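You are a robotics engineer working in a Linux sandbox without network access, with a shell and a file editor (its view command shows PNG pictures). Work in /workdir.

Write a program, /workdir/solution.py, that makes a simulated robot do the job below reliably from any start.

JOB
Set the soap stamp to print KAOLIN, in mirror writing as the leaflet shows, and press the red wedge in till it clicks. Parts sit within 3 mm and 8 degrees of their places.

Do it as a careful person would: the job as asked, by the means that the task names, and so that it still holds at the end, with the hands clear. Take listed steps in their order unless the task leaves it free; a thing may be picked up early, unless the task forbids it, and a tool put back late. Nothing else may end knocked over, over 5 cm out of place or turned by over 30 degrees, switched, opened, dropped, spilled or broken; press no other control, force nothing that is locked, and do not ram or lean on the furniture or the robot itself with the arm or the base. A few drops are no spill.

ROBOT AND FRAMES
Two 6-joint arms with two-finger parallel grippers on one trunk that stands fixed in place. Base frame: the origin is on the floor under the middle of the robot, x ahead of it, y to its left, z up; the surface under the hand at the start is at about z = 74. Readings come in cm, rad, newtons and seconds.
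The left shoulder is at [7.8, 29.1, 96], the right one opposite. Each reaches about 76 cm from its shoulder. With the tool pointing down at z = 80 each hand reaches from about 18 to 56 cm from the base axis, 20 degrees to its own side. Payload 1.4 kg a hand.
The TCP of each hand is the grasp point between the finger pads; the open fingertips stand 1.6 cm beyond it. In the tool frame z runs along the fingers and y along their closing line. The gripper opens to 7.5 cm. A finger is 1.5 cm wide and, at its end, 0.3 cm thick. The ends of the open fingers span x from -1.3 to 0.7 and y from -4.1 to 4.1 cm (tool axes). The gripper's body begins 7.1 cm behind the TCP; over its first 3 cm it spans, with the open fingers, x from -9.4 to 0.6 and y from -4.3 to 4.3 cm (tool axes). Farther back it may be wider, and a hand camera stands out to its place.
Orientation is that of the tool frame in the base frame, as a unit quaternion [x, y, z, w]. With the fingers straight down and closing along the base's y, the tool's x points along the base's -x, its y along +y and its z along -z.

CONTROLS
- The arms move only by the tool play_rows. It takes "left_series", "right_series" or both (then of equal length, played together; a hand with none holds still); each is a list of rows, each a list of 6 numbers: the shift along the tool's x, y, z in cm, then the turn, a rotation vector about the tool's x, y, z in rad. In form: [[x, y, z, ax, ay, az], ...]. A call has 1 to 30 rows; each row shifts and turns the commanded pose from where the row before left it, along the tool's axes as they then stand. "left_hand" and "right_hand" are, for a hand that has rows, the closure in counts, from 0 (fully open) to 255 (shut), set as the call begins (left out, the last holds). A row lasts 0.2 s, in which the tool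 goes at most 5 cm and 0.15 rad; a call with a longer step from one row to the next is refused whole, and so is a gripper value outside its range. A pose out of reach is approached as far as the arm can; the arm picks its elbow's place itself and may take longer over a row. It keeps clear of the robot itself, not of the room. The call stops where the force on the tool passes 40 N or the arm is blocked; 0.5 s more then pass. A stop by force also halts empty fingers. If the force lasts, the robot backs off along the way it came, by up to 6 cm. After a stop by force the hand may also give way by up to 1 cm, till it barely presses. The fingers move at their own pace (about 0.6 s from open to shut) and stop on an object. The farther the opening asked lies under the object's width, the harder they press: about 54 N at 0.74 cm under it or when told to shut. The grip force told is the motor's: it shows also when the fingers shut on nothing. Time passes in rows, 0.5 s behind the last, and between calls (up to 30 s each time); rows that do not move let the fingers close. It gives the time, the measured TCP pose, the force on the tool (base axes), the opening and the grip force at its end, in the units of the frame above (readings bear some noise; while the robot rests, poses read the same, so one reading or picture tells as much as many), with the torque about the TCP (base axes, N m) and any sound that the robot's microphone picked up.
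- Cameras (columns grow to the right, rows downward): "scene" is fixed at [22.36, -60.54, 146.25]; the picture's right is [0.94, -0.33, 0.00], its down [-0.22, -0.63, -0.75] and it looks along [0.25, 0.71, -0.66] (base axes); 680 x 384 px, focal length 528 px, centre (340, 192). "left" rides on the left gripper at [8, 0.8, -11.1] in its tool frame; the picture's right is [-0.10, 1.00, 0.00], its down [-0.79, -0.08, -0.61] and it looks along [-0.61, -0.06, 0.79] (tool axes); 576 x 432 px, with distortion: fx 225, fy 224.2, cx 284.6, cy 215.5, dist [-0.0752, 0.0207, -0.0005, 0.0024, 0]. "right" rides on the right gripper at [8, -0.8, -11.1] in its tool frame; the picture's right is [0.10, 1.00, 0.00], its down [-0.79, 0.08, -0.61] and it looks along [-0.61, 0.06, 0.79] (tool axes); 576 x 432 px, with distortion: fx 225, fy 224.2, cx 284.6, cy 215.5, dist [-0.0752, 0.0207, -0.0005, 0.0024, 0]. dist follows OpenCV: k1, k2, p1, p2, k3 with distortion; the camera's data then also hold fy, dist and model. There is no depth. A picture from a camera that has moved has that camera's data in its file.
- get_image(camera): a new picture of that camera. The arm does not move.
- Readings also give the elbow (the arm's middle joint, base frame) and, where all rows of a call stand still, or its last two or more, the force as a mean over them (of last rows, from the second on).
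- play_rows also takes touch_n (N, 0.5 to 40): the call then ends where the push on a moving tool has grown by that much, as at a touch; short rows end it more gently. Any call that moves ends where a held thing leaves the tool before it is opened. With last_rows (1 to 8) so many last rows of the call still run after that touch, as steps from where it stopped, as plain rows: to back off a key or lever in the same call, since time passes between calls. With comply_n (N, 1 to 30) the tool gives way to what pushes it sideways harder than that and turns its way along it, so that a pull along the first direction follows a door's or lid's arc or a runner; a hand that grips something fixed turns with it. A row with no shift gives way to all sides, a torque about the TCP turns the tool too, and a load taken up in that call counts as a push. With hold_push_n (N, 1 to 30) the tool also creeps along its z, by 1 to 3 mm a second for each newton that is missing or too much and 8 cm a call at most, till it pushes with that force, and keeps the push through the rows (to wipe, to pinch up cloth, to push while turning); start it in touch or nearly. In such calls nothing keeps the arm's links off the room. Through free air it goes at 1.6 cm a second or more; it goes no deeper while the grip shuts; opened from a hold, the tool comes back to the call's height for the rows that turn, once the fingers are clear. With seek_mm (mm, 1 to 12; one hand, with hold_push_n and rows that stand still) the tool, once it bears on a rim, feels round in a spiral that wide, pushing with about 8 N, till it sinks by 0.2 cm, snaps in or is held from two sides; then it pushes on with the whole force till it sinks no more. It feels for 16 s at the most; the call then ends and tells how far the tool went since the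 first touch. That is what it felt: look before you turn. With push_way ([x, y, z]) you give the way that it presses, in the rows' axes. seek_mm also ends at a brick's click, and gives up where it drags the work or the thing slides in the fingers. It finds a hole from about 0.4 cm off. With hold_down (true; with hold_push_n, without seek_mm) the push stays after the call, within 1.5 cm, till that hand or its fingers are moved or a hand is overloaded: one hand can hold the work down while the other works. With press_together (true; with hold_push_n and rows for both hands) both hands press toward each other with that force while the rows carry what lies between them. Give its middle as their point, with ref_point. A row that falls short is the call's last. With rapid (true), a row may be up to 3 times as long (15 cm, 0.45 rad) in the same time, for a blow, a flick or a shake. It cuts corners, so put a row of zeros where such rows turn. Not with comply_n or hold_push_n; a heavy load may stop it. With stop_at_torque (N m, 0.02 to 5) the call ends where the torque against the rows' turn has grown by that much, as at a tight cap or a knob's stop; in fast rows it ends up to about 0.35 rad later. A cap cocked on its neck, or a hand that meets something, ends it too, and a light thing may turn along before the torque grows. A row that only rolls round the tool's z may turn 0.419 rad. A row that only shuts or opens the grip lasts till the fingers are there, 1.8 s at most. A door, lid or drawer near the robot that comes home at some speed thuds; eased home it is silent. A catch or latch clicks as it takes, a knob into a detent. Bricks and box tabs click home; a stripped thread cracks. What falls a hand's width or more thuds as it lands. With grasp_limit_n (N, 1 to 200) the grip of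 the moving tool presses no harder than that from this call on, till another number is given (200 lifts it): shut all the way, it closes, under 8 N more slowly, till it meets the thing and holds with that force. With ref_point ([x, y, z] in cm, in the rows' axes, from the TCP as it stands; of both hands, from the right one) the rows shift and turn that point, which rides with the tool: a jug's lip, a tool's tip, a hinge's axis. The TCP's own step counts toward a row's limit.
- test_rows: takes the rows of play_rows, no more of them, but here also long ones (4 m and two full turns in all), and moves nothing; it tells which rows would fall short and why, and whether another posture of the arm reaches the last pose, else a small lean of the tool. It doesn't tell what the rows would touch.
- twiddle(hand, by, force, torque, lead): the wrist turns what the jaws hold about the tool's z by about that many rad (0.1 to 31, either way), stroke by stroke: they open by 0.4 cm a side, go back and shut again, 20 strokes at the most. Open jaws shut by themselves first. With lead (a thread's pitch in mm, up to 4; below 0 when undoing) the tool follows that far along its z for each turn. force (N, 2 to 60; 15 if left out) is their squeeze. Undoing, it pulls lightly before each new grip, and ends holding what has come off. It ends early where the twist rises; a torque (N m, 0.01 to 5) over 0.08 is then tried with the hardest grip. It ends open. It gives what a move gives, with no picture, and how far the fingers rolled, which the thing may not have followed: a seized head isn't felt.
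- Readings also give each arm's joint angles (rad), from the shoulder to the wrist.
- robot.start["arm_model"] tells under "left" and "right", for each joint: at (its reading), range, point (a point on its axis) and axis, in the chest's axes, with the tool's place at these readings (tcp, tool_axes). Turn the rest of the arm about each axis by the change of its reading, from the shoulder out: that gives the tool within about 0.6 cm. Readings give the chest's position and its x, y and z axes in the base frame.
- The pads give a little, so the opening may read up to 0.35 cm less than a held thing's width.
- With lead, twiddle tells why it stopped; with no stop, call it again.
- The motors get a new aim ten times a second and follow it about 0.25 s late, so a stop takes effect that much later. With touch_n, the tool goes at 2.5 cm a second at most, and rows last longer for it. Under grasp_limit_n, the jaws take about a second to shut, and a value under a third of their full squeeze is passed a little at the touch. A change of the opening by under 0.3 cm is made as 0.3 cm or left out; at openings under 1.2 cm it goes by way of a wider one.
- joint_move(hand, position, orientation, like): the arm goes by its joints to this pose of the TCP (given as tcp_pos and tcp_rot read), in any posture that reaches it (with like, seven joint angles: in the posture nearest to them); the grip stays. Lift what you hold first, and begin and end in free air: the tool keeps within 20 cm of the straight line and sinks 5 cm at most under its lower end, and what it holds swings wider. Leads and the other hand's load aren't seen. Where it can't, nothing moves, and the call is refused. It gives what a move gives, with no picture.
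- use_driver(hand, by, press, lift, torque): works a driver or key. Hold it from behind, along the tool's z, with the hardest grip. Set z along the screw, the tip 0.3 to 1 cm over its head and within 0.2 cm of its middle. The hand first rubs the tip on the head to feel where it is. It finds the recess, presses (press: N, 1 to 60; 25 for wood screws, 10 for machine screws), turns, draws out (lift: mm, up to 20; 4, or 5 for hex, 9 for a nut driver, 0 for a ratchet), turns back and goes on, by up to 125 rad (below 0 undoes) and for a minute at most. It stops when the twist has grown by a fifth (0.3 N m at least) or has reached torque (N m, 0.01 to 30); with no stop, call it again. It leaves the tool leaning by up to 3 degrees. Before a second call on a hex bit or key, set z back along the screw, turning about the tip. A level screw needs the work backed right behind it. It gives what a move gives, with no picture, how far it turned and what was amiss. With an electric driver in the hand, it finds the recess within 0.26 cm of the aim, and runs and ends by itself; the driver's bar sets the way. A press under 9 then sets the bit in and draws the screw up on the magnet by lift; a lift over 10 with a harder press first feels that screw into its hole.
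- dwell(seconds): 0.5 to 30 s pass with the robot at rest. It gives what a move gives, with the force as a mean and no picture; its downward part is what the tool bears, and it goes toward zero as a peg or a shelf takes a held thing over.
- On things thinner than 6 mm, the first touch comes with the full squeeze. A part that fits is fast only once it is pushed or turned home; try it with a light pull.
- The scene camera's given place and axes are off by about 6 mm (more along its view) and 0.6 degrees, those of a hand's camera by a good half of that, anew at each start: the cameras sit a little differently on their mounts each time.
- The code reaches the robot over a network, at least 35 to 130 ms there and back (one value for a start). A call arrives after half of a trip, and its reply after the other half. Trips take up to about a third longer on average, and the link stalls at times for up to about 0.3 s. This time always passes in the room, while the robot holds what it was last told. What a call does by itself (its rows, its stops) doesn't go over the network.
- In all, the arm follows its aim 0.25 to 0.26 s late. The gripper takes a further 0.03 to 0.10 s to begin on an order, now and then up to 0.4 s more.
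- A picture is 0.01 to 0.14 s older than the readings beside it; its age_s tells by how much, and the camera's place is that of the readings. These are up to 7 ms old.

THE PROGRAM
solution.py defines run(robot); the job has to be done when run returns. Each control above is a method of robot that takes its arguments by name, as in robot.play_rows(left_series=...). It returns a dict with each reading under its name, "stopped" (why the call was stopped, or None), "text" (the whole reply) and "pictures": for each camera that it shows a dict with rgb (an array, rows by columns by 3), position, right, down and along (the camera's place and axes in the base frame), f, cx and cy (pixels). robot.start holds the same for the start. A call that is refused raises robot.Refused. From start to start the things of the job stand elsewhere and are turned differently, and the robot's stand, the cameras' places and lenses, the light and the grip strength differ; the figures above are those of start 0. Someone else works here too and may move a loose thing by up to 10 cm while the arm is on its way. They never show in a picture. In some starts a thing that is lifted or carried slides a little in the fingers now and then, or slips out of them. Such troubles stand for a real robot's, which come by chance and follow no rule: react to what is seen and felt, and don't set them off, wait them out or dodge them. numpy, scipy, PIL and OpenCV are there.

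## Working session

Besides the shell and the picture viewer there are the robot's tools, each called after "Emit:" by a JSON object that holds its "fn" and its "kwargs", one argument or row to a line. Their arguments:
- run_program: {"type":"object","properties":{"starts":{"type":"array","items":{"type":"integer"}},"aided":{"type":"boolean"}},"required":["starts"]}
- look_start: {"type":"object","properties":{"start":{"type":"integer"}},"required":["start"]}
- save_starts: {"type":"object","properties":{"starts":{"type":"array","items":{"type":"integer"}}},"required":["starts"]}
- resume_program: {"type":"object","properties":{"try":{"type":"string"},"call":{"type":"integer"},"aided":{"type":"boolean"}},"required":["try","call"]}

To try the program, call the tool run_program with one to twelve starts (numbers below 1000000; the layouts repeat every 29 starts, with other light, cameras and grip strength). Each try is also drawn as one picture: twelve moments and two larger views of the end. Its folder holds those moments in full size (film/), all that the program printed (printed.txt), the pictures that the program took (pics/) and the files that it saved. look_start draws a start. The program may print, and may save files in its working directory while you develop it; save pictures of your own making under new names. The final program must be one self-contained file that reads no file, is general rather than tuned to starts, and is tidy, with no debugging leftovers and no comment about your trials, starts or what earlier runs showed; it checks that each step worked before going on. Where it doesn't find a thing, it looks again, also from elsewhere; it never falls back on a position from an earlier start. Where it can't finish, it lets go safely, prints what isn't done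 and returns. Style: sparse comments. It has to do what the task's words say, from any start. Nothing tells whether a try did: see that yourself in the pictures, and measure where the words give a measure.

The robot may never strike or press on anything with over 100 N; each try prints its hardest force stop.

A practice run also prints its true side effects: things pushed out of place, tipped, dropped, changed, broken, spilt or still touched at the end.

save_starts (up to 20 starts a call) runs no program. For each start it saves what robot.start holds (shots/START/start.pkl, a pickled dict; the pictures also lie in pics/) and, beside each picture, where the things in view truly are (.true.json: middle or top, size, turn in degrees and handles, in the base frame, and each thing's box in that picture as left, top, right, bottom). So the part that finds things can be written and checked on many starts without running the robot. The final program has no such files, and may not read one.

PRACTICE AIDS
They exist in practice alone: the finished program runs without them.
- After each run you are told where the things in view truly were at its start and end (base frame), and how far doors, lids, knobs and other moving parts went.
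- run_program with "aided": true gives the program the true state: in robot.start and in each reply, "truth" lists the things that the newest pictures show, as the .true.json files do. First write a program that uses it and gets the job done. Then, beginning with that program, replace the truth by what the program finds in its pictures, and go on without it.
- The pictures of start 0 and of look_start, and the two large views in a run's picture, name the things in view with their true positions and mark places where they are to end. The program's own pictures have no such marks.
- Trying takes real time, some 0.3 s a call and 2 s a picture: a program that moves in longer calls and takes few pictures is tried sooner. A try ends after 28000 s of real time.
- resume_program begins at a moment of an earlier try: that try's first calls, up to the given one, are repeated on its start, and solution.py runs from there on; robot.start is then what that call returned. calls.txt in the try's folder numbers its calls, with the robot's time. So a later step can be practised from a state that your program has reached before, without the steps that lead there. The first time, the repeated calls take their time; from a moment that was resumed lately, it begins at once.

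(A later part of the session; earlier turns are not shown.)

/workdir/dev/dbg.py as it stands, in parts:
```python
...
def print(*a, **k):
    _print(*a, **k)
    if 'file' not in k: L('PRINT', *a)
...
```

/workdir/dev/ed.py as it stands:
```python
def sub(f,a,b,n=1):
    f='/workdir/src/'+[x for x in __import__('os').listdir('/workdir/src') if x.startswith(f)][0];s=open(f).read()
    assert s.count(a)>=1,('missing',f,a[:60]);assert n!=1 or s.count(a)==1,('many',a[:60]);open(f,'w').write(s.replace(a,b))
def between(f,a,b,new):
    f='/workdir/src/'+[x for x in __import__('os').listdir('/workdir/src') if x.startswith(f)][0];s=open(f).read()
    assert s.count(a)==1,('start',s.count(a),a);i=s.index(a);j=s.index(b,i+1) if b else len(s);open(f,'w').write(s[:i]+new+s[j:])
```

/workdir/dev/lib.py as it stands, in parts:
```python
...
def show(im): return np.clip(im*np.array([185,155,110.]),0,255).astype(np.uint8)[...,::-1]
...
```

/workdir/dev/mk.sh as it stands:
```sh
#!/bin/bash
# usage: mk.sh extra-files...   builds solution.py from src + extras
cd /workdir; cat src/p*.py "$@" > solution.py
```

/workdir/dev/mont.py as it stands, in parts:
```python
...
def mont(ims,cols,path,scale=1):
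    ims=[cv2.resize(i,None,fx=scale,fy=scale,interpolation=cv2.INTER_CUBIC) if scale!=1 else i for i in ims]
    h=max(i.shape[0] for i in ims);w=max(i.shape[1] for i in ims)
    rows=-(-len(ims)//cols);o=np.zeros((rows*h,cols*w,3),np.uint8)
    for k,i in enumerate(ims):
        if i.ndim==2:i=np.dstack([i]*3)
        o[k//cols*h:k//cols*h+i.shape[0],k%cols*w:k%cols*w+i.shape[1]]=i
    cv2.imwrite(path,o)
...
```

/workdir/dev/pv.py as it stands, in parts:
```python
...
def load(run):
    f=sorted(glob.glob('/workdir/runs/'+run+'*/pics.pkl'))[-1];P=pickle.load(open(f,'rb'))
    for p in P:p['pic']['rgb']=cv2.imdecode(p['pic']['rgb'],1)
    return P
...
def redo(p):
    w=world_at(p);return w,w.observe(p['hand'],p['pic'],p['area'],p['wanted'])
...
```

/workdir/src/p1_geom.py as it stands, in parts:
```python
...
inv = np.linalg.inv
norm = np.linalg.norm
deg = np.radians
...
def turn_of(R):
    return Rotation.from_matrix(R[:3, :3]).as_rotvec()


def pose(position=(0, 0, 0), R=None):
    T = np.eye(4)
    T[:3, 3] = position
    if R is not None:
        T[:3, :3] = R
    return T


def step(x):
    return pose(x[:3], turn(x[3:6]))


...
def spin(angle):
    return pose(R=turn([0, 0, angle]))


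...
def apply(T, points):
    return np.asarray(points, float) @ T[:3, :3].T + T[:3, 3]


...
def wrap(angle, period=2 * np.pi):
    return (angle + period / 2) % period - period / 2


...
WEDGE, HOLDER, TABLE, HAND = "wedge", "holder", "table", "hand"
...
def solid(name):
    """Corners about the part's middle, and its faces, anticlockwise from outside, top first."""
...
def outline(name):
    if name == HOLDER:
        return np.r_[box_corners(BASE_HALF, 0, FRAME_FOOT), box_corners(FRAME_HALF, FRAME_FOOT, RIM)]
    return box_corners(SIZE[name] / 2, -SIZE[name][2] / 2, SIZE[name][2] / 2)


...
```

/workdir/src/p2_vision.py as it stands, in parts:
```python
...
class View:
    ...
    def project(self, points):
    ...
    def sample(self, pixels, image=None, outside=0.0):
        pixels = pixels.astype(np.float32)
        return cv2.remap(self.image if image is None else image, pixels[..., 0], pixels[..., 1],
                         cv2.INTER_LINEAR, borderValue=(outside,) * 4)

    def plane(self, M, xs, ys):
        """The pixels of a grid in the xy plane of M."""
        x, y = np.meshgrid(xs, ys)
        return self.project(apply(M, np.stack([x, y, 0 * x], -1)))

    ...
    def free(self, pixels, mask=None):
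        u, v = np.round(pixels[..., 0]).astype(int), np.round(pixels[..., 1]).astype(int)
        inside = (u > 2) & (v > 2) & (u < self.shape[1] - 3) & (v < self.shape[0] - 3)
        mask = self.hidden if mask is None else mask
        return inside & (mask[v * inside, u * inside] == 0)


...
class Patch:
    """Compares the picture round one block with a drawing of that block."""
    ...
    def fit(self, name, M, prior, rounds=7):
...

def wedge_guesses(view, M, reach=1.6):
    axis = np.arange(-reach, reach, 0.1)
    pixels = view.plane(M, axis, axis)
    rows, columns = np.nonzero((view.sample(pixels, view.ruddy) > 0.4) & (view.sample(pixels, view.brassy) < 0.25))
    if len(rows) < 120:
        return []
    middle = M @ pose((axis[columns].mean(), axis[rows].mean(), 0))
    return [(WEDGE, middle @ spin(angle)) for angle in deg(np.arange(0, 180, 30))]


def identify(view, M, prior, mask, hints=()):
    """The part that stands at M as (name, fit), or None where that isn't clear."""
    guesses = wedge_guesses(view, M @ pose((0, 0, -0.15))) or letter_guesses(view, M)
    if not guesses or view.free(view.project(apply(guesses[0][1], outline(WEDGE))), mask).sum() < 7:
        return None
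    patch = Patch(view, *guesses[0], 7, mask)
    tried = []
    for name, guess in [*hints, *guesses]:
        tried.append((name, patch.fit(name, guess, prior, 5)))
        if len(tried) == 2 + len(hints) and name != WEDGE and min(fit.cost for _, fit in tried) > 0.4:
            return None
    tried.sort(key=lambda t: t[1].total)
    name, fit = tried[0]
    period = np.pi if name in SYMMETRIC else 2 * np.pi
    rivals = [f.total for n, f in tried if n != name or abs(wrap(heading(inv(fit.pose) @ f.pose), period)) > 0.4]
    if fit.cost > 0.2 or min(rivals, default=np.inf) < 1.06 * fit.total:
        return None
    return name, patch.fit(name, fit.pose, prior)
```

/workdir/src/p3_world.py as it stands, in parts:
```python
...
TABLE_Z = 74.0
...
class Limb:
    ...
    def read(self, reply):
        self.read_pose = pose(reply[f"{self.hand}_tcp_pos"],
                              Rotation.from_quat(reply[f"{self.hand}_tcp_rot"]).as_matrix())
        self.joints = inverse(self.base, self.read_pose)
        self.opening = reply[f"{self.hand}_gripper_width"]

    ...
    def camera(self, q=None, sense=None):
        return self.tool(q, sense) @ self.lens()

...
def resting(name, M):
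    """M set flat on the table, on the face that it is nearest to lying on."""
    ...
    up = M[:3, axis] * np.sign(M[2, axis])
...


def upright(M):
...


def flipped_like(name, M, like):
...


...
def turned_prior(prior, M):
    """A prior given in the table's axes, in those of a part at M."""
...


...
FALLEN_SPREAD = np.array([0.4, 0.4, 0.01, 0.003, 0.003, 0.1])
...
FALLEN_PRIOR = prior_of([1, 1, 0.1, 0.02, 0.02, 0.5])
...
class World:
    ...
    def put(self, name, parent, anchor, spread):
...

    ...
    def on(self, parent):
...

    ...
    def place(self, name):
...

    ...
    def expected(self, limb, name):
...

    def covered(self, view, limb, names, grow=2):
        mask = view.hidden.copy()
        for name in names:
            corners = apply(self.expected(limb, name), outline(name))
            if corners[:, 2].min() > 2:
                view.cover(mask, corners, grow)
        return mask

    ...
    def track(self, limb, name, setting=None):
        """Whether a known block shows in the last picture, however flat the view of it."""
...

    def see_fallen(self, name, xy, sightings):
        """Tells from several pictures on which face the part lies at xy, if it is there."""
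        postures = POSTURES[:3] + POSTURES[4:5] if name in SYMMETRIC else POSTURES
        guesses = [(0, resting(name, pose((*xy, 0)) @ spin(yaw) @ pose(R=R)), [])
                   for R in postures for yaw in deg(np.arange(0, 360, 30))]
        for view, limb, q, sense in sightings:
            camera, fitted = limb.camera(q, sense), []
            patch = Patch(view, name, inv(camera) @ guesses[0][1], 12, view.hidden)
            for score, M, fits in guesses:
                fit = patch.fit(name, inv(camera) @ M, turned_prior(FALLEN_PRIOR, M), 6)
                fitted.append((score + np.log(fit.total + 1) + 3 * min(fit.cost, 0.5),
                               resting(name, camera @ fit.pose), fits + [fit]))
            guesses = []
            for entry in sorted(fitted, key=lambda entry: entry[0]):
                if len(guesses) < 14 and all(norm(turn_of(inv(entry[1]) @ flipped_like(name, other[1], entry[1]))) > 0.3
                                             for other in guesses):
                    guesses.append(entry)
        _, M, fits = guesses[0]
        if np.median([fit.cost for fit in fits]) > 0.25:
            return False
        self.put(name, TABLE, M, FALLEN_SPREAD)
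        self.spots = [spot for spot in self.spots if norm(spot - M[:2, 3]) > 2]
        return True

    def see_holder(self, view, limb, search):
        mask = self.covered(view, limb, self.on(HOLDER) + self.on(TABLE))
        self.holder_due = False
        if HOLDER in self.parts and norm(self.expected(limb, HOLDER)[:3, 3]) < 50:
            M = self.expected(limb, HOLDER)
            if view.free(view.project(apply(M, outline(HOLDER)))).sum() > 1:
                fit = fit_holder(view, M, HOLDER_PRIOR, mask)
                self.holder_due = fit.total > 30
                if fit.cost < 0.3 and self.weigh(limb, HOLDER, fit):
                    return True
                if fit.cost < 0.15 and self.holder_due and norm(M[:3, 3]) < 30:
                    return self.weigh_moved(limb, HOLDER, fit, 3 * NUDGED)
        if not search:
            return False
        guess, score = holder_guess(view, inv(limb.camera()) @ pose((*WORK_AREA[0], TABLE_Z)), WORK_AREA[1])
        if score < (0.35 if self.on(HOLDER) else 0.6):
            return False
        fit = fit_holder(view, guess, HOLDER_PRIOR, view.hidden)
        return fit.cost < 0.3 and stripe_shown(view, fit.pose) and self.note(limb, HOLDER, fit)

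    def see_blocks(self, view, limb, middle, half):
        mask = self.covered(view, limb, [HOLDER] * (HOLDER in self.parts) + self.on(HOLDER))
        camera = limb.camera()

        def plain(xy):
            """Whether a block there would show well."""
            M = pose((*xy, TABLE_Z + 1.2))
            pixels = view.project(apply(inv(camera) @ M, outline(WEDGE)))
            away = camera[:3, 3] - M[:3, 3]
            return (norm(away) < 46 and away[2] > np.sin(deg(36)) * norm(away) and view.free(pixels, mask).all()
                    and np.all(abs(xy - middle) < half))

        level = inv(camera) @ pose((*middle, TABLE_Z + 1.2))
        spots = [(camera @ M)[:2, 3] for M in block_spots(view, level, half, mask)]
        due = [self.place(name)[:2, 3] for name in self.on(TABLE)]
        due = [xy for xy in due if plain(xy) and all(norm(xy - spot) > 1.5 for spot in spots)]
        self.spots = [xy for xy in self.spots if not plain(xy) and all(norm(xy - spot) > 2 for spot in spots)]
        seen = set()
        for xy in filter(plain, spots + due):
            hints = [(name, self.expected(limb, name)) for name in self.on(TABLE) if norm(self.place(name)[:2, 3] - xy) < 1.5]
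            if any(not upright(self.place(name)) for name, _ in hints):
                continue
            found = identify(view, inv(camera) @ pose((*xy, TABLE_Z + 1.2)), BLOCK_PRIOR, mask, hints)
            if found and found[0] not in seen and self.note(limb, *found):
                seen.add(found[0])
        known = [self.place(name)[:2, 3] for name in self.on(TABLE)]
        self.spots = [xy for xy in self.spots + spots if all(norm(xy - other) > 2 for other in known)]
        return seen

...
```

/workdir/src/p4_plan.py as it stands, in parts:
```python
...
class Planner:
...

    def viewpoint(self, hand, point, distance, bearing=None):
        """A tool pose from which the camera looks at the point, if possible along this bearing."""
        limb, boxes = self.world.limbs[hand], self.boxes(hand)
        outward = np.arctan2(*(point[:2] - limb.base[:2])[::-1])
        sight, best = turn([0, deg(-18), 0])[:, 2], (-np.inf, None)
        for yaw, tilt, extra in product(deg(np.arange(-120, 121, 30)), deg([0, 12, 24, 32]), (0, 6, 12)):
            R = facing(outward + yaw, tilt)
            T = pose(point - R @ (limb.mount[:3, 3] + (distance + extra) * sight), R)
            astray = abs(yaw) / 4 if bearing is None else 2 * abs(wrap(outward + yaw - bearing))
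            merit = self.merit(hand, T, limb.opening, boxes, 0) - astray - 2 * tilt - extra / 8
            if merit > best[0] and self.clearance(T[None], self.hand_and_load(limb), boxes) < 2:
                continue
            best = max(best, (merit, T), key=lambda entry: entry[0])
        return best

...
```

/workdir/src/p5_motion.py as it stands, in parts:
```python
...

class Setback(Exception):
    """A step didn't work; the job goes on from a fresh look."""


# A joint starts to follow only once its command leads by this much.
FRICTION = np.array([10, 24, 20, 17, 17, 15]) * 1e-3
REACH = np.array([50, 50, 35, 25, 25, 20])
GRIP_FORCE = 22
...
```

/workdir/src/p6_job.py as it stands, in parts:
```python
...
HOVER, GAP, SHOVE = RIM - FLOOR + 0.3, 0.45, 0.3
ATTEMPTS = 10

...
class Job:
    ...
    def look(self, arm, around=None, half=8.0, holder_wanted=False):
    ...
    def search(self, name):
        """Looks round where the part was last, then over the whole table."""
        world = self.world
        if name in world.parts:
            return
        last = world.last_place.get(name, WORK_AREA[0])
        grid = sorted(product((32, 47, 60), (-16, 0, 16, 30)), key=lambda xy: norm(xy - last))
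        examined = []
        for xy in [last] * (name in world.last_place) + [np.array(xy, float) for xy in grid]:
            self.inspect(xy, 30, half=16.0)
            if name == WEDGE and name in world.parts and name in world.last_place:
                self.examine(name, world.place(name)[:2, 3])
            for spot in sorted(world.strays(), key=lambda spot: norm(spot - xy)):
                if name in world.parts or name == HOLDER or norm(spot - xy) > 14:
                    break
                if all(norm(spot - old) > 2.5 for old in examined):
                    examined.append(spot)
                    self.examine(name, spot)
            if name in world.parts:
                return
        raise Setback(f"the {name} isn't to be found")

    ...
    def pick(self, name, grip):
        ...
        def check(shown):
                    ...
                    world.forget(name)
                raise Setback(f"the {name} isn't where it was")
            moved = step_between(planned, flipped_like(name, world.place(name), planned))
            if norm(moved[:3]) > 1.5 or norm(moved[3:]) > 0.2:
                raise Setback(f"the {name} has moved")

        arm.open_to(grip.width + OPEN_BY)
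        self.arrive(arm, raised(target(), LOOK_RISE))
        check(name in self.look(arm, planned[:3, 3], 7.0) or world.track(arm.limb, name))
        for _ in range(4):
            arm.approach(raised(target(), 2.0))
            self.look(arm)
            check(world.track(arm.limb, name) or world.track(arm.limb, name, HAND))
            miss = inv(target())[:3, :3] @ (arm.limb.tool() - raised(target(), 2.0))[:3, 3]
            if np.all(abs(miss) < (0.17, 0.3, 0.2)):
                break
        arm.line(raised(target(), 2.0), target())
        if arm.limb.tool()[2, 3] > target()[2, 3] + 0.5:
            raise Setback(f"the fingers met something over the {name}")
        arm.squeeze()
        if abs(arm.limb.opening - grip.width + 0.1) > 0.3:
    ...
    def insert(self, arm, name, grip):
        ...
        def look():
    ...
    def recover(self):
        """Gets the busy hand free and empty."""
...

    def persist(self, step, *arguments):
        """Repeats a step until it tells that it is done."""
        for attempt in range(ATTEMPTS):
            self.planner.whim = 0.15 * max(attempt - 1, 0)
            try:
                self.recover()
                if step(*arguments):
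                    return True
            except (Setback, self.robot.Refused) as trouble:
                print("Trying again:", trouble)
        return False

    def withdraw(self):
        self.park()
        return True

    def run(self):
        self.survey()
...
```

```bash
cd /workdir; grep -hE "PLAN|FALLEN|PRINT|TEXT" runs/021_start*/log.txt | cut -c1-165 | sed 's/ q \[.*//' | head -90
```

```text
   48 PLAN N call 22 straight left tilt 10 merit 7.7 at [35.77 27.12]
   74 PRINT Trying again: SABOTAGE N
  111   FALLEN N True [38.97 10.92 75.  ] z [-1.   -0.02  0.  ] x [ 0.02 -1.   -0.  ] TRUE [39.5, 11.2, 75.0] -89.0 90
  111 PLAN N call 47 stage [40.  9.] up 0.0>1.0 left tilt 44 merit 3.8 at [38.36 10.91]
  161 PLAN N call 64 straight left tilt 10 merit 7.9 at [39.38  9.92]
  199 PLAN I call 83 straight left tilt 10 merit 6.7 at [50.57 11.27]
  221 PRINT Trying again: SABOTAGE I
  256   FALLEN I True [48.86 -1.12 75.2 ] z [ 0.  0. -1.] x [ 0.26  0.97 -0.  ] TRUE [49.5, -0.9, 74.5] 110.0 90
  256 PLAN I call 108 stage [46.  0.] up -1.0>-0.3 left tilt 44 merit 4.1 at [48.3  -0.97]
  273 PRINT Trying again: the I isn't where it was
  385 PRINT Trying again: the I isn't to be found
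  421   FALLEN I True [48.4  -1.12 75.2 ] z [-0. -0. -1.] x [-0.99 -0.11 -0.  ] TRUE [49.5, -0.9, 74.5] 110.0 90
  421 PLAN I call 173 stage [46.  0.] up -1.0>-1.0 left tilt 20 merit 11.4 at [48.34 -0.59]
  430 PRINT Trying again: the I isn't where it was
  565   FALLEN I False TRUE [49.5, -0.9, 74.5] 110.0 90
  598   FALLEN I False TRUE [49.5, -0.9, 74.5] 110.0 90
  628 PRINT Trying again: the I isn't to be found
  664   FALLEN I True [48.42 -1.05 75.2 ] z [-0. -0. -1.] x [-0.99 -0.13 -0.  ] TRUE [49.5, -0.9, 74.5] 110.0 90
  664 PLAN I call 263 stage [46.  3.] up -1.0>-1.0 left tilt 20 merit 12.0 at [47.9  -1.13]
  678 PRINT Trying again: the I isn't where it was
  758   FALLEN I False TRUE [49.5, -0.9, 74.5] 110.0 90
  848 PRINT Trying again: the I isn't to be found
  888   FALLEN I True [48.7 -1.3 75.2] z [-0. -0. -1.] x [ 0.99 -0.11 -0.  ] TRUE [49.5, -0.9, 74.5] 110.0 90
  888 PLAN I call 342 stage [43. -6.] up -1.0>-0.3 left tilt 44 merit 5.5 at [48.76 -0.73]
  897 PRINT Trying again: the I isn't where it was
  935   FALLEN I True [48.88 -1.35 75.2 ] z [ 0. -0. -1.] x [ 0.99 -0.11 -0.  ] TRUE [49.5, -0.9, 74.5] 110.0 90
  935 PLAN I call 359 stage [49. -6.] up -1.0>-0.3 left tilt 44 merit -0.2 at [48.94 -0.78]
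  944 PRINT Trying again: the I isn't where it was
  979   FALLEN I True [48.86 -1.39 75.2 ] z [ 0.  0. -1.] x [ 1.   -0.04 -0.  ] TRUE [49.5, -0.9, 74.5] 110.0 90
  979 PLAN I call 376 stage [46.  9.] up -1.0>-1.0 left tilt 30 merit 13.8 at [48.29 -1.37]
  997 PRINT Trying again: the I isn't where it was
  997 PRINT not set I
 1004 PRINT calls 384 pics 115 time 1003.9 cpu 93
   52 PLAN N call 22 stage [43. 27.] up 1.0>1.0 left tilt 30 merit 13.1 at [49.74 31.84]
   78 PRINT Trying again: SABOTAGE N
  109   FALLEN N False TRUE [57.9, 22.4, 78.3] 143.0 90
  140   FALLEN N False TRUE [57.9, 22.4, 78.3] 143.0 90
  188   FALLEN N False TRUE [57.9, 22.4, 78.3] 143.0 90
  240   FALLEN N False TRUE [57.9, 22.4, 78.3] 143.0 90
  303 PRINT Trying again: the N isn't to be found
  334   FALLEN N False TRUE [57.9, 22.4, 78.3] 143.0 90
  379   FALLEN N False TRUE [57.9, 22.4, 78.3] 143.0 90
  414   FALLEN N False TRUE [57.9, 22.4, 78.3] 143.0 90
  520 PRINT Trying again: the N isn't to be found
  554   FALLEN N False TRUE [57.9, 22.4, 78.3] 143.0 90
  587   FALLEN N False TRUE [57.9, 22.4, 78.3] 143.0 90
  626   FALLEN N False TRUE [57.9, 22.4, 78.3] 143.0 90
  667   FALLEN N False TRUE [57.9, 22.4, 78.3] 143.0 90
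  690   FALLEN N True [66.05 38.42 75.2 ] z [-0. -0. -1.] x [0.6 0.8 0. ] TRUE [57.9, 22.4, 78.3] 143.0 90
  690 PRINT Trying again: the N can't be gripped
  690 PRINT Trying again: the N can't be gripped
  690 PRINT Trying again: the N can't be gripped
  690 PRINT Trying again: the N can't be gripped
  690 PRINT Trying again: the N can't be gripped
  690 PRINT Trying again: the N can't be gripped
  690 PRINT Trying again: the N can't be gripped
  690 PRINT not set N
  696 PRINT calls 257 pics 84 time 696.4 cpu 77
```

```bash
cd /workdir; cat > dev/x9.py <<'E'
from pv import *
import re
def cases(runs):
  for run in runs:
   for d in sorted(glob.glob('/workdir/runs/'+run+'*')):
    P=load(d.split('/')[-1])
    for i,p in enumerate(P):
      if 'fallen' in p: yield d.split('/')[-1],i,P,p['fallen']
def setup(P,i,n):
    S=[]
    for j in range(i-n+1,i+1):
        w,s=redo(P[j]);S.append((w.view,P[j]['hand'],w.limbs[P[j]['hand']].joints,w.limbs[P[j]['hand']].sense))
    return w,[(v,w.limbs[h],q,s) for v,h,q,s in S]
if __name__=='__main__':
  o=[]
  for run,i,P,(name,xy,n) in cases(sys.argv[2:]):
    t=P[i]['truth'][name]
    w,S=setup(P,i,n);r=w.see_fallen(name,xy,S);print(run,i,name,xy,r,*((w.place(name)[:3,3],w.place(name)[:3,2]) if r else ()),t['centre'],t['yaw'])
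    if i in eval(sys.argv[1]):
      for v,L,q,s in S:
        C=L.camera(q,s);u=v.project(apply(inv(C),(*xy,75))).astype(int);z=4
        im=cv2.resize(np.pad(show(v.image),((30,30),(30,30),(0,0)))[u[1]:u[1]+60,u[0]:u[0]+60],None,fx=z,fy=z,interpolation=cv2.INTER_CUBIC)
        if r:
          for c in (v.project(apply(inv(C)@w.place(name),solid(name)[0]))-u+30.5)*z-.5:cv2.circle(im,tuple(np.round(c).astype(int)),2,(0,255,0),-1)
        o.append(im)
  if o:mont(o,6,'tmp/a.png')
E
python3 dev/x9.py 'range(999)' 021 | cut -c1-150
```

```text
021_start3 15 N [39.119 10.935] True [38.966 10.921 75.   ] [-1.    -0.016  0.   ] [39.5, 11.2, 75.0] -89.0
021_start3 29 I [48.179 -0.941] True [48.859 -1.119 75.2  ] [ 0.  0. -1.] [49.5, -0.9, 74.5] 110.0
021_start3 50 I [48.411 -1.084] True [48.4   -1.115 75.2  ] [-0. -0. -1.] [49.5, -0.9, 74.5] 110.0
021_start3 67 I [34.75 17.25] False [49.5, -0.9, 74.5] 110.0
021_start3 70 I [43.75 13.5 ] False [49.5, -0.9, 74.5] 110.0
021_start3 78 I [48.4   -0.865] True [48.422 -1.055 75.2  ] [-0. -0. -1.] [49.5, -0.9, 74.5] 110.0
021_start3 89 I [34.75 17.25] False [49.5, -0.9, 74.5] 110.0
021_start3 102 I [48.422 -0.805] True [48.7   -1.298 75.2  ] [-0. -0. -1.] [49.5, -0.9, 74.5] 110.0
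021_start3 107 I [48.45  -1.048] True [48.875 -1.354 75.2  ] [ 0. -0. -1.] [49.5, -0.9, 74.5] 110.0
021_start3 112 I [48.625 -0.854] True [48.858 -1.393 75.2  ] [ 0.  0. -1.] [49.5, -0.9, 74.5] 110.0
021_start5 15 N [61.291 22.207] False [57.9, 22.4, 78.3] 143.0
021_start5 18 N [55.5 15. ] False [57.9, 22.4, 78.3] 143.0
021_start5 24 N [61.75 36.  ] False [57.9, 22.4, 78.3] 143.0
021_start5 29 N [57. 29.] False [57.9, 22.4, 78.3] 143.0
021_start5 41 N [61.541 22.457] False [57.9, 22.4, 78.3] 143.0
021_start5 46 N [57.291 28.457] False [57.9, 22.4, 78.3] 143.0
021_start5 50 N [61.75 36.  ] False [57.9, 22.4, 78.3] 143.0
021_start5 67 N [61.541 22.207] False [57.9, 22.4, 78.3] 143.0
021_start5 70 N [57.291 28.457] False [57.9, 22.4, 78.3] 143.0
021_start5 75 N [59.791 20.707] False [57.9, 22.4, 78.3] 143.0
021_start5 80 N [62. 36.] False [57.9, 22.4, 78.3] 143.0
021_start5 83 N [65.541 37.707] True [66.049 38.419 75.2  ] [-0. -0. -1.] [57.9, 22.4, 78.3] 143.0
```

View /workdir/tmp/a.png

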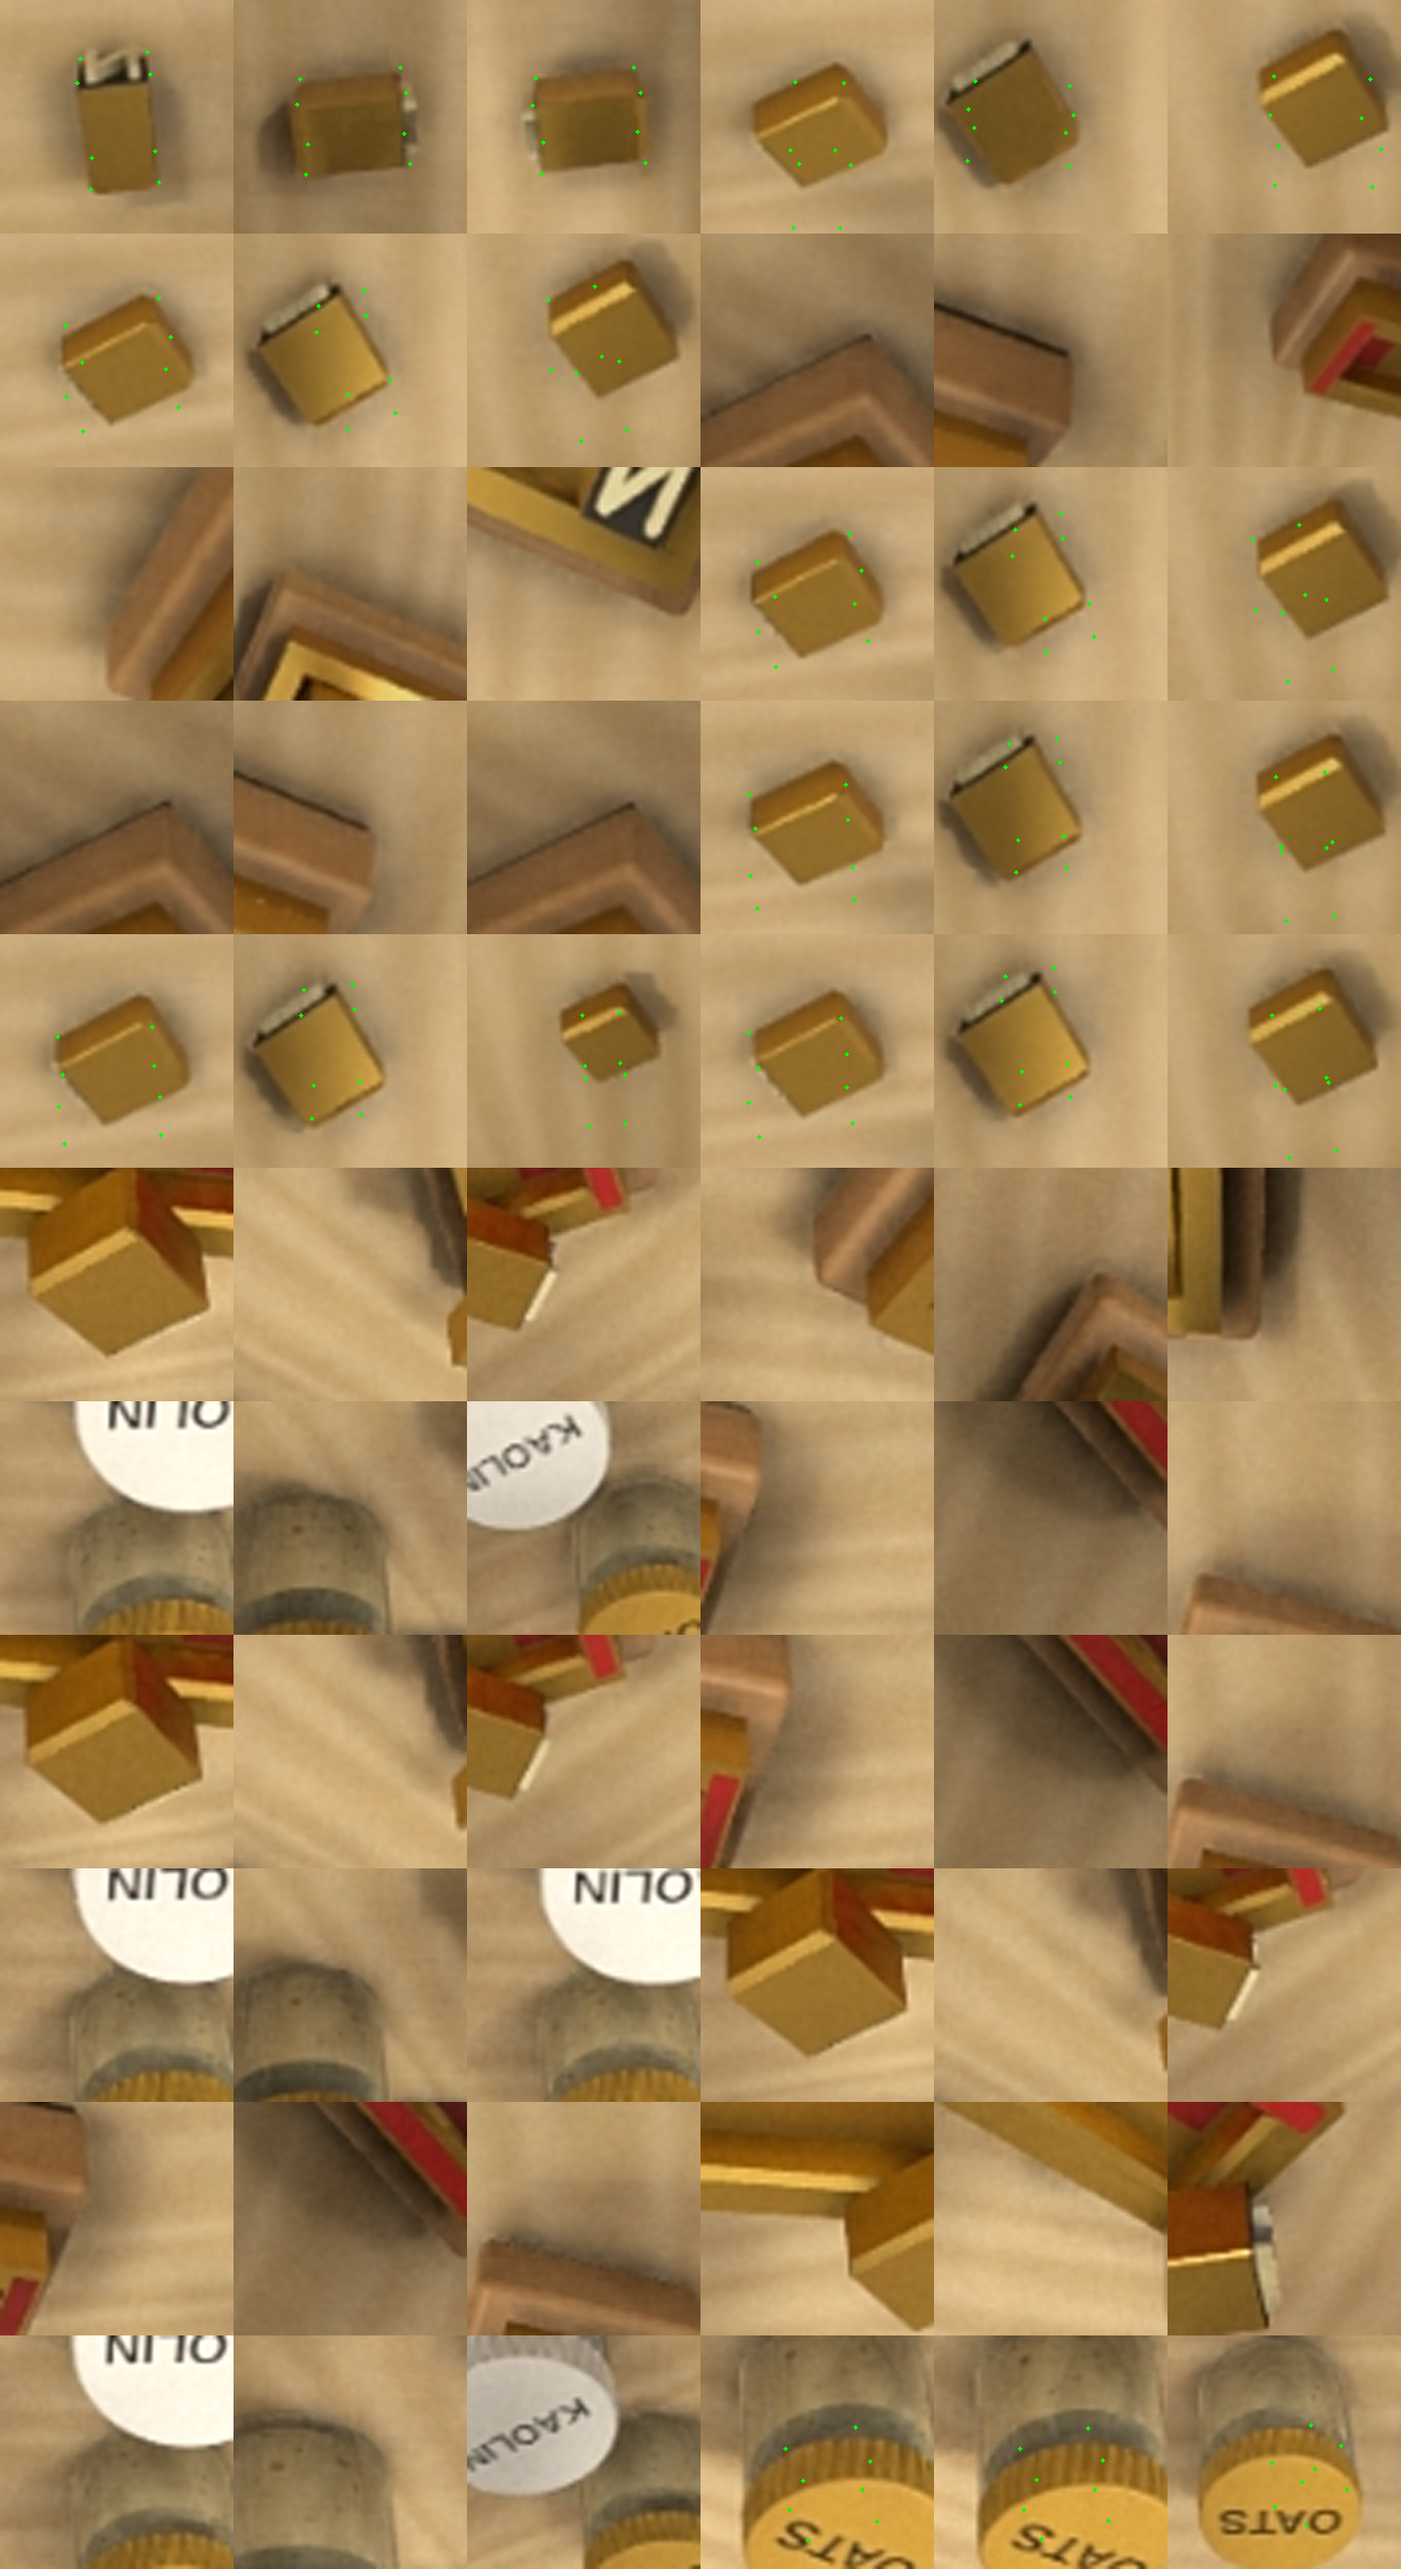

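```bash
cd /workdir; cat > tmp/e.py <<'E'
import sys;sys.path.insert(0,'dev')
from ed import *
sub('p2','''def identify(''','''class Silhouette:
    """The pixels round M that have the colour of the part's plain faces."""

    def __init__(self, view, name, M, mask):
        self.view, self.name = view, name
        radius = int(3.2 * view.focal[0] / M[2, 3])
        self.low = np.round(view.project(M[:3, 3])).astype(int) - radius
        grid = np.stack(np.meshgrid(*(low + np.arange(2 * radius + 1) for low in self.low)), -1)
        brassy, ruddy = view.sample(grid, view.brassy), view.sample(grid, view.ruddy)
        coloured = (ruddy > 0.3) & (brassy < 0.25) if name == WEDGE else (brassy > 0.24) & (ruddy < 0.4)
        self.open = view.free(grid, mask).astype(np.float32)
        self.shape = coloured * self.open

    def match(self, M):
        """M moved across the view to where it fits best, and the overlap there from 0 to 1."""
        corners, faces = solid(self.name)
        points = apply(M, corners)
        pixels = self.view.project(points)
        low = np.floor(pixels.min(0))
        drawn = np.zeros((np.ceil(pixels.max(0)) - low + 1).astype(int)[::-1] * 2, np.uint8)
        for a, b, c, d in faces[int(self.name != WEDGE):]:
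            if np.cross(points[b] - points[a], points[c] - points[b]) @ points[a] < 0:
                cv2.fillConvexPoly(drawn, np.round((pixels[[a, b, c, d]] - low + 0.25) * 32).astype(np.int32), 1, shift=4)
        drawn = cv2.resize(drawn.astype(np.float32), None, fx=0.5, fy=0.5, interpolation=cv2.INTER_AREA)
        if np.any(np.greater(drawn.shape, self.shape.shape)):
            return M, 0.0
        both, shown = (cv2.matchTemplate(image, drawn, cv2.TM_CCORR) for image in (self.shape, self.open))
        _, overlap, _, place = cv2.minMaxLoc(both / (shown + self.shape.sum() - both + 1))
        ray = self.view.ray(self.view.project(M[:3, 3]) + self.low + place - low)
        return pose(ray * M[2, 3], M[:3, :3]), overlap


def identify(''')
between('p3','    def see_fallen(','    def see_holder(','''    def see_fallen(self, name, xy, sightings):
        """Tells from several pictures on which face the part lies at xy, if it is there."""
        others = [other for other in self.on(TABLE) + [HOLDER] * (HOLDER in self.parts) if other != name]
        looks = []
        for view, limb, q, sense in sightings:
            camera = limb.camera(q, sense)
            mask, M = self.covered(view, camera, others), inv(camera) @ pose((*xy, TABLE_Z + 1))
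            if view.free(view.project(apply(M, outline(name))), mask).sum() > 5:
                looks.append((camera, Silhouette(view, name, M, mask), Patch(view, name, M, 16, mask)))
        if not looks:
            return False

        def matched(M):
            poses, overlaps = [], []
            for camera, silhouette, _ in looks:
                seen, overlap = silhouette.match(inv(camera) @ M)
                ray = camera[:3, :3] @ seen[:3, 3]
                poses.append(pose(camera[:3, 3] + ray * (M[2, 3] - camera[2, 3]) / ray[2], M[:3, :3]))
                overlaps.append(overlap)
            return np.mean(overlaps) - 0.3 * np.var(poses, 0).sum(), poses

        def drawn(overlap, poses):
            fits = [patch.fit(name, inv(camera) @ M, turned_prior(FALLEN_PRIOR, M))
                    for M, (camera, _, patch) in zip(poses, looks)]
            score = np.mean([np.log(fit.total + 1) + 2 * min(fit.cost, 0.5) for fit in fits]) - 5 * overlap
            return score, resting(name, looks[-1][0] @ fits[-1].pose)

        guesses = [matched(resting(name, pose((*xy, 0)) @ spin(yaw) @ pose(R=R)))
                   for R in POSTURES for yaw in deg(np.arange(0, 360, 10))]
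        likely = []
        for overlap, poses in sorted(guesses, key=lambda guess: -guess[0]):
            turns = [turn_of(inv(poses[0]) @ flipped_like(name, other[0], poses[0])) for _, other in likely]
            if overlap > 0.7 and len(likely) < 12 and all(norm(t) > 0.5 for t in turns):
                likely.append((overlap, poses))
        if not likely:
            return False
        M = min((drawn(*guess) for guess in likely), key=lambda entry: entry[0])[1]
        self.put(name, TABLE, M, FALLEN_SPREAD)
        self.spots = [spot for spot in self.spots if norm(spot - M[:2, 3]) > 2]
        return True

''')
sub('p3','''    def covered(self, view, limb, names, grow=2):''','''    def covered(self, view, camera, names, grow=2):''')
sub('p3','corners = apply(self.expected(limb, name), outline(name))\n            if corners','corners = apply(inv(camera) @ self.place(name), outline(name))\n            if corners')
sub('p3','self.covered(view, limb, ','self.covered(view, limb.camera(), ',0)
sub('p3','''        self.spots = [xy for xy in self.spots + spots if all''','''        spots = [xy for xy in spots if coloured(view, inv(camera) @ pose((*xy, TABLE_Z + 1.2)))]
        self.spots = [xy for xy in self.spots + spots if all''')
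sub('p2','def wedge_guesses(','''def coloured(view, M):
    """Whether there is more than a shadow at M."""
    axis = np.linspace(-1, 1, 11)
    pixels = view.plane(M, axis, axis)
    return np.mean((abs(view.sample(pixels, view.brassy) - 0.06) > 0.18) | (view.sample(pixels, view.ruddy) > 0.3)) > 0.3


def wedge_guesses(''')
sub('p4','def viewpoint(self, hand, point, distance, bearing=None):','def viewpoint(self, hand, point, distance, bearing=None):')
sub('p4','''            astray = abs(yaw) / 4 if bearing is None else 2 * abs(wrap(outward + yaw - bearing))
''','''            if bearing is None:
                astray = abs(yaw) / 4 + 2 * tilt
            else:
                astray = 2 * abs(wrap(outward + yaw - bearing)) + 2 * abs(tilt - deg(24))
''')
sub('p4','- astray - 2 * tilt - extra / 8','- astray - extra / 8')
sub('p6','''            check(world.track(arm.limb, name) or world.track(arm.limb, name, HAND))''','''            check(world.track(arm.limb, name, HAND))''')
sub('p6','or world.track(arm.limb, name))\n        for','or world.track(arm.limb, name, None if upright(planned) else HAND))\n        for')
E
python3 tmp/e.py; python3 dev/x9.py '(15,29,107)' 021 | cut -c1-150
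```

```text
021_start3 15 N [39.119 10.935] True [38.967 10.921 75.   ] [-1.    -0.015 -0.   ] [39.5, 11.2, 75.0] -89.0
021_start3 29 I [48.179 -0.941] True [48.998 -1.213 74.5  ] [ 0.338 -0.941  0.   ] [49.5, -0.9, 74.5] 110.0
021_start3 50 I [48.411 -1.084] True [49.051 -1.251 74.5  ] [ 0.342 -0.94   0.   ] [49.5, -0.9, 74.5] 110.0
021_start3 67 I [34.75 17.25] False [49.5, -0.9, 74.5] 110.0
021_start3 70 I [43.75 13.5 ] False [49.5, -0.9, 74.5] 110.0
021_start3 78 I [48.4   -0.865] True [49.141 -1.18  74.5  ] [ 0.345 -0.939 -0.   ] [49.5, -0.9, 74.5] 110.0
021_start3 89 I [34.75 17.25] False [49.5, -0.9, 74.5] 110.0
021_start3 102 I [48.422 -0.805] True [49.169 -1.191 74.5  ] [ 0.336 -0.942  0.   ] [49.5, -0.9, 74.5] 110.0
021_start3 107 I [48.45  -1.048] True [49.203 -1.102 74.5  ] [ 0.332 -0.943 -0.   ] [49.5, -0.9, 74.5] 110.0
021_start3 112 I [48.625 -0.854] True [49.205 -1.169 74.5  ] [ 0.338 -0.941  0.   ] [49.5, -0.9, 74.5] 110.0
021_start5 15 N [61.291 22.207] False [57.9, 22.4, 78.3] 143.0
021_start5 18 N [55.5 15. ] False [57.9, 22.4, 78.3] 143.0
021_start5 24 N [61.75 36.  ] False [57.9, 22.4, 78.3] 143.0
021_start5 29 N [57. 29.] False [57.9, 22.4, 78.3] 143.0
021_start5 41 N [61.541 22.457] False [57.9, 22.4, 78.3] 143.0
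021_start5 46 N [57.291 28.457] False [57.9, 22.4, 78.3] 143.0
021_start5 50 N [61.75 36.  ] False [57.9, 22.4, 78.3] 143.0
021_start5 67 N [61.541 22.207] False [57.9, 22.4, 78.3] 143.0
021_start5 70 N [57.291 28.457] False [57.9, 22.4, 78.3] 143.0
021_start5 75 N [59.791 20.707] True [58.42  18.464 75.   ] [-0.893 -0.45   0.   ] [57.9, 22.4, 78.3] 143.0
021_start5 80 N [62. 36.] False [57.9, 22.4, 78.3] 143.0
021_start5 83 N [65.541 37.707] False [57.9, 22.4, 78.3] 143.0
```

```bash
cd /workdir; cat > tmp/e.py <<'E'
import sys;sys.path.insert(0,'dev')
from ed import *
sub('p5','''class Setback(Exception):
    """A step didn't work; the job goes on from a fresh look."""
''','''class Setback(Exception):
    """A step didn't work; the job goes on from a fresh look."""


class Lost(Setback):
    """A search of the whole table found nothing."""
''')
sub('p6','raise Setback(f"the {name} isn\'t to be found")','raise Lost(f"the {name} isn\'t to be found")')
between('p6','    def persist(','    def withdraw(','''    def persist(self, step, *arguments):
        """Repeats a step until it tells that it is done."""
        setbacks = 0
        for _ in range(MOST_MOVES):
            self.planner.whim = 0.15 * max(setbacks - 1, 0)
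            try:
                self.recover()
                if step(*arguments):
                    return True
            except (Setback, self.robot.Refused) as trouble:
                print("Setback:", trouble)
                setbacks += 5 if isinstance(trouble, Lost) else 1
                if setbacks >= MOST_SETBACKS:
                    break
        return False

''')
sub('p6','ATTEMPTS = 10','MOST_MOVES, MOST_SETBACKS = 24, 10')
E
python3 tmp/e.py; dev/mk.sh dev/dbg.py
cat > dev/sm.py <<'E'
import sys,glob,re
for d in sorted(glob.glob('/workdir/runs/'+sys.argv[1]+'*'),key=lambda d:int(d.split('start')[1])):
    L=open(d+'/log.txt').read().split('\n');o=[];last=''
    for i,l in enumerate(L):
        if 'PLAN' in l:
            w=l.split();o.append('%s%s%s%s'%(w[2][0],'>' if 'straight' in l else '~' if 'up 1.0' in l else '^',re.search('(left|right)',l)[0][0],re.search(r'tilt (\S+)',l)[1]))
        if 'FALLEN' in l:o.append('F'+l.split()[3][0])
        if 'left the tool' in l and 'TEXT' in l:o.append('[SLIP after '+L[i-1].split()[1]+' '+re.search(r'row \d+',l)[0]+']')
        elif 'PRINT' in l and 'left the tool' not in l:o.append('{%s:%s}'%(l.split()[0],l.split('PRINT')[1].replace('Setback: the ','').strip()[:34]))
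        if ' press ' in l:o.append('P'+l.split()[2]+l.split()[3][0])
    print(d.split('start')[1],' '.join(o))
E
```

```text
(no output)
```

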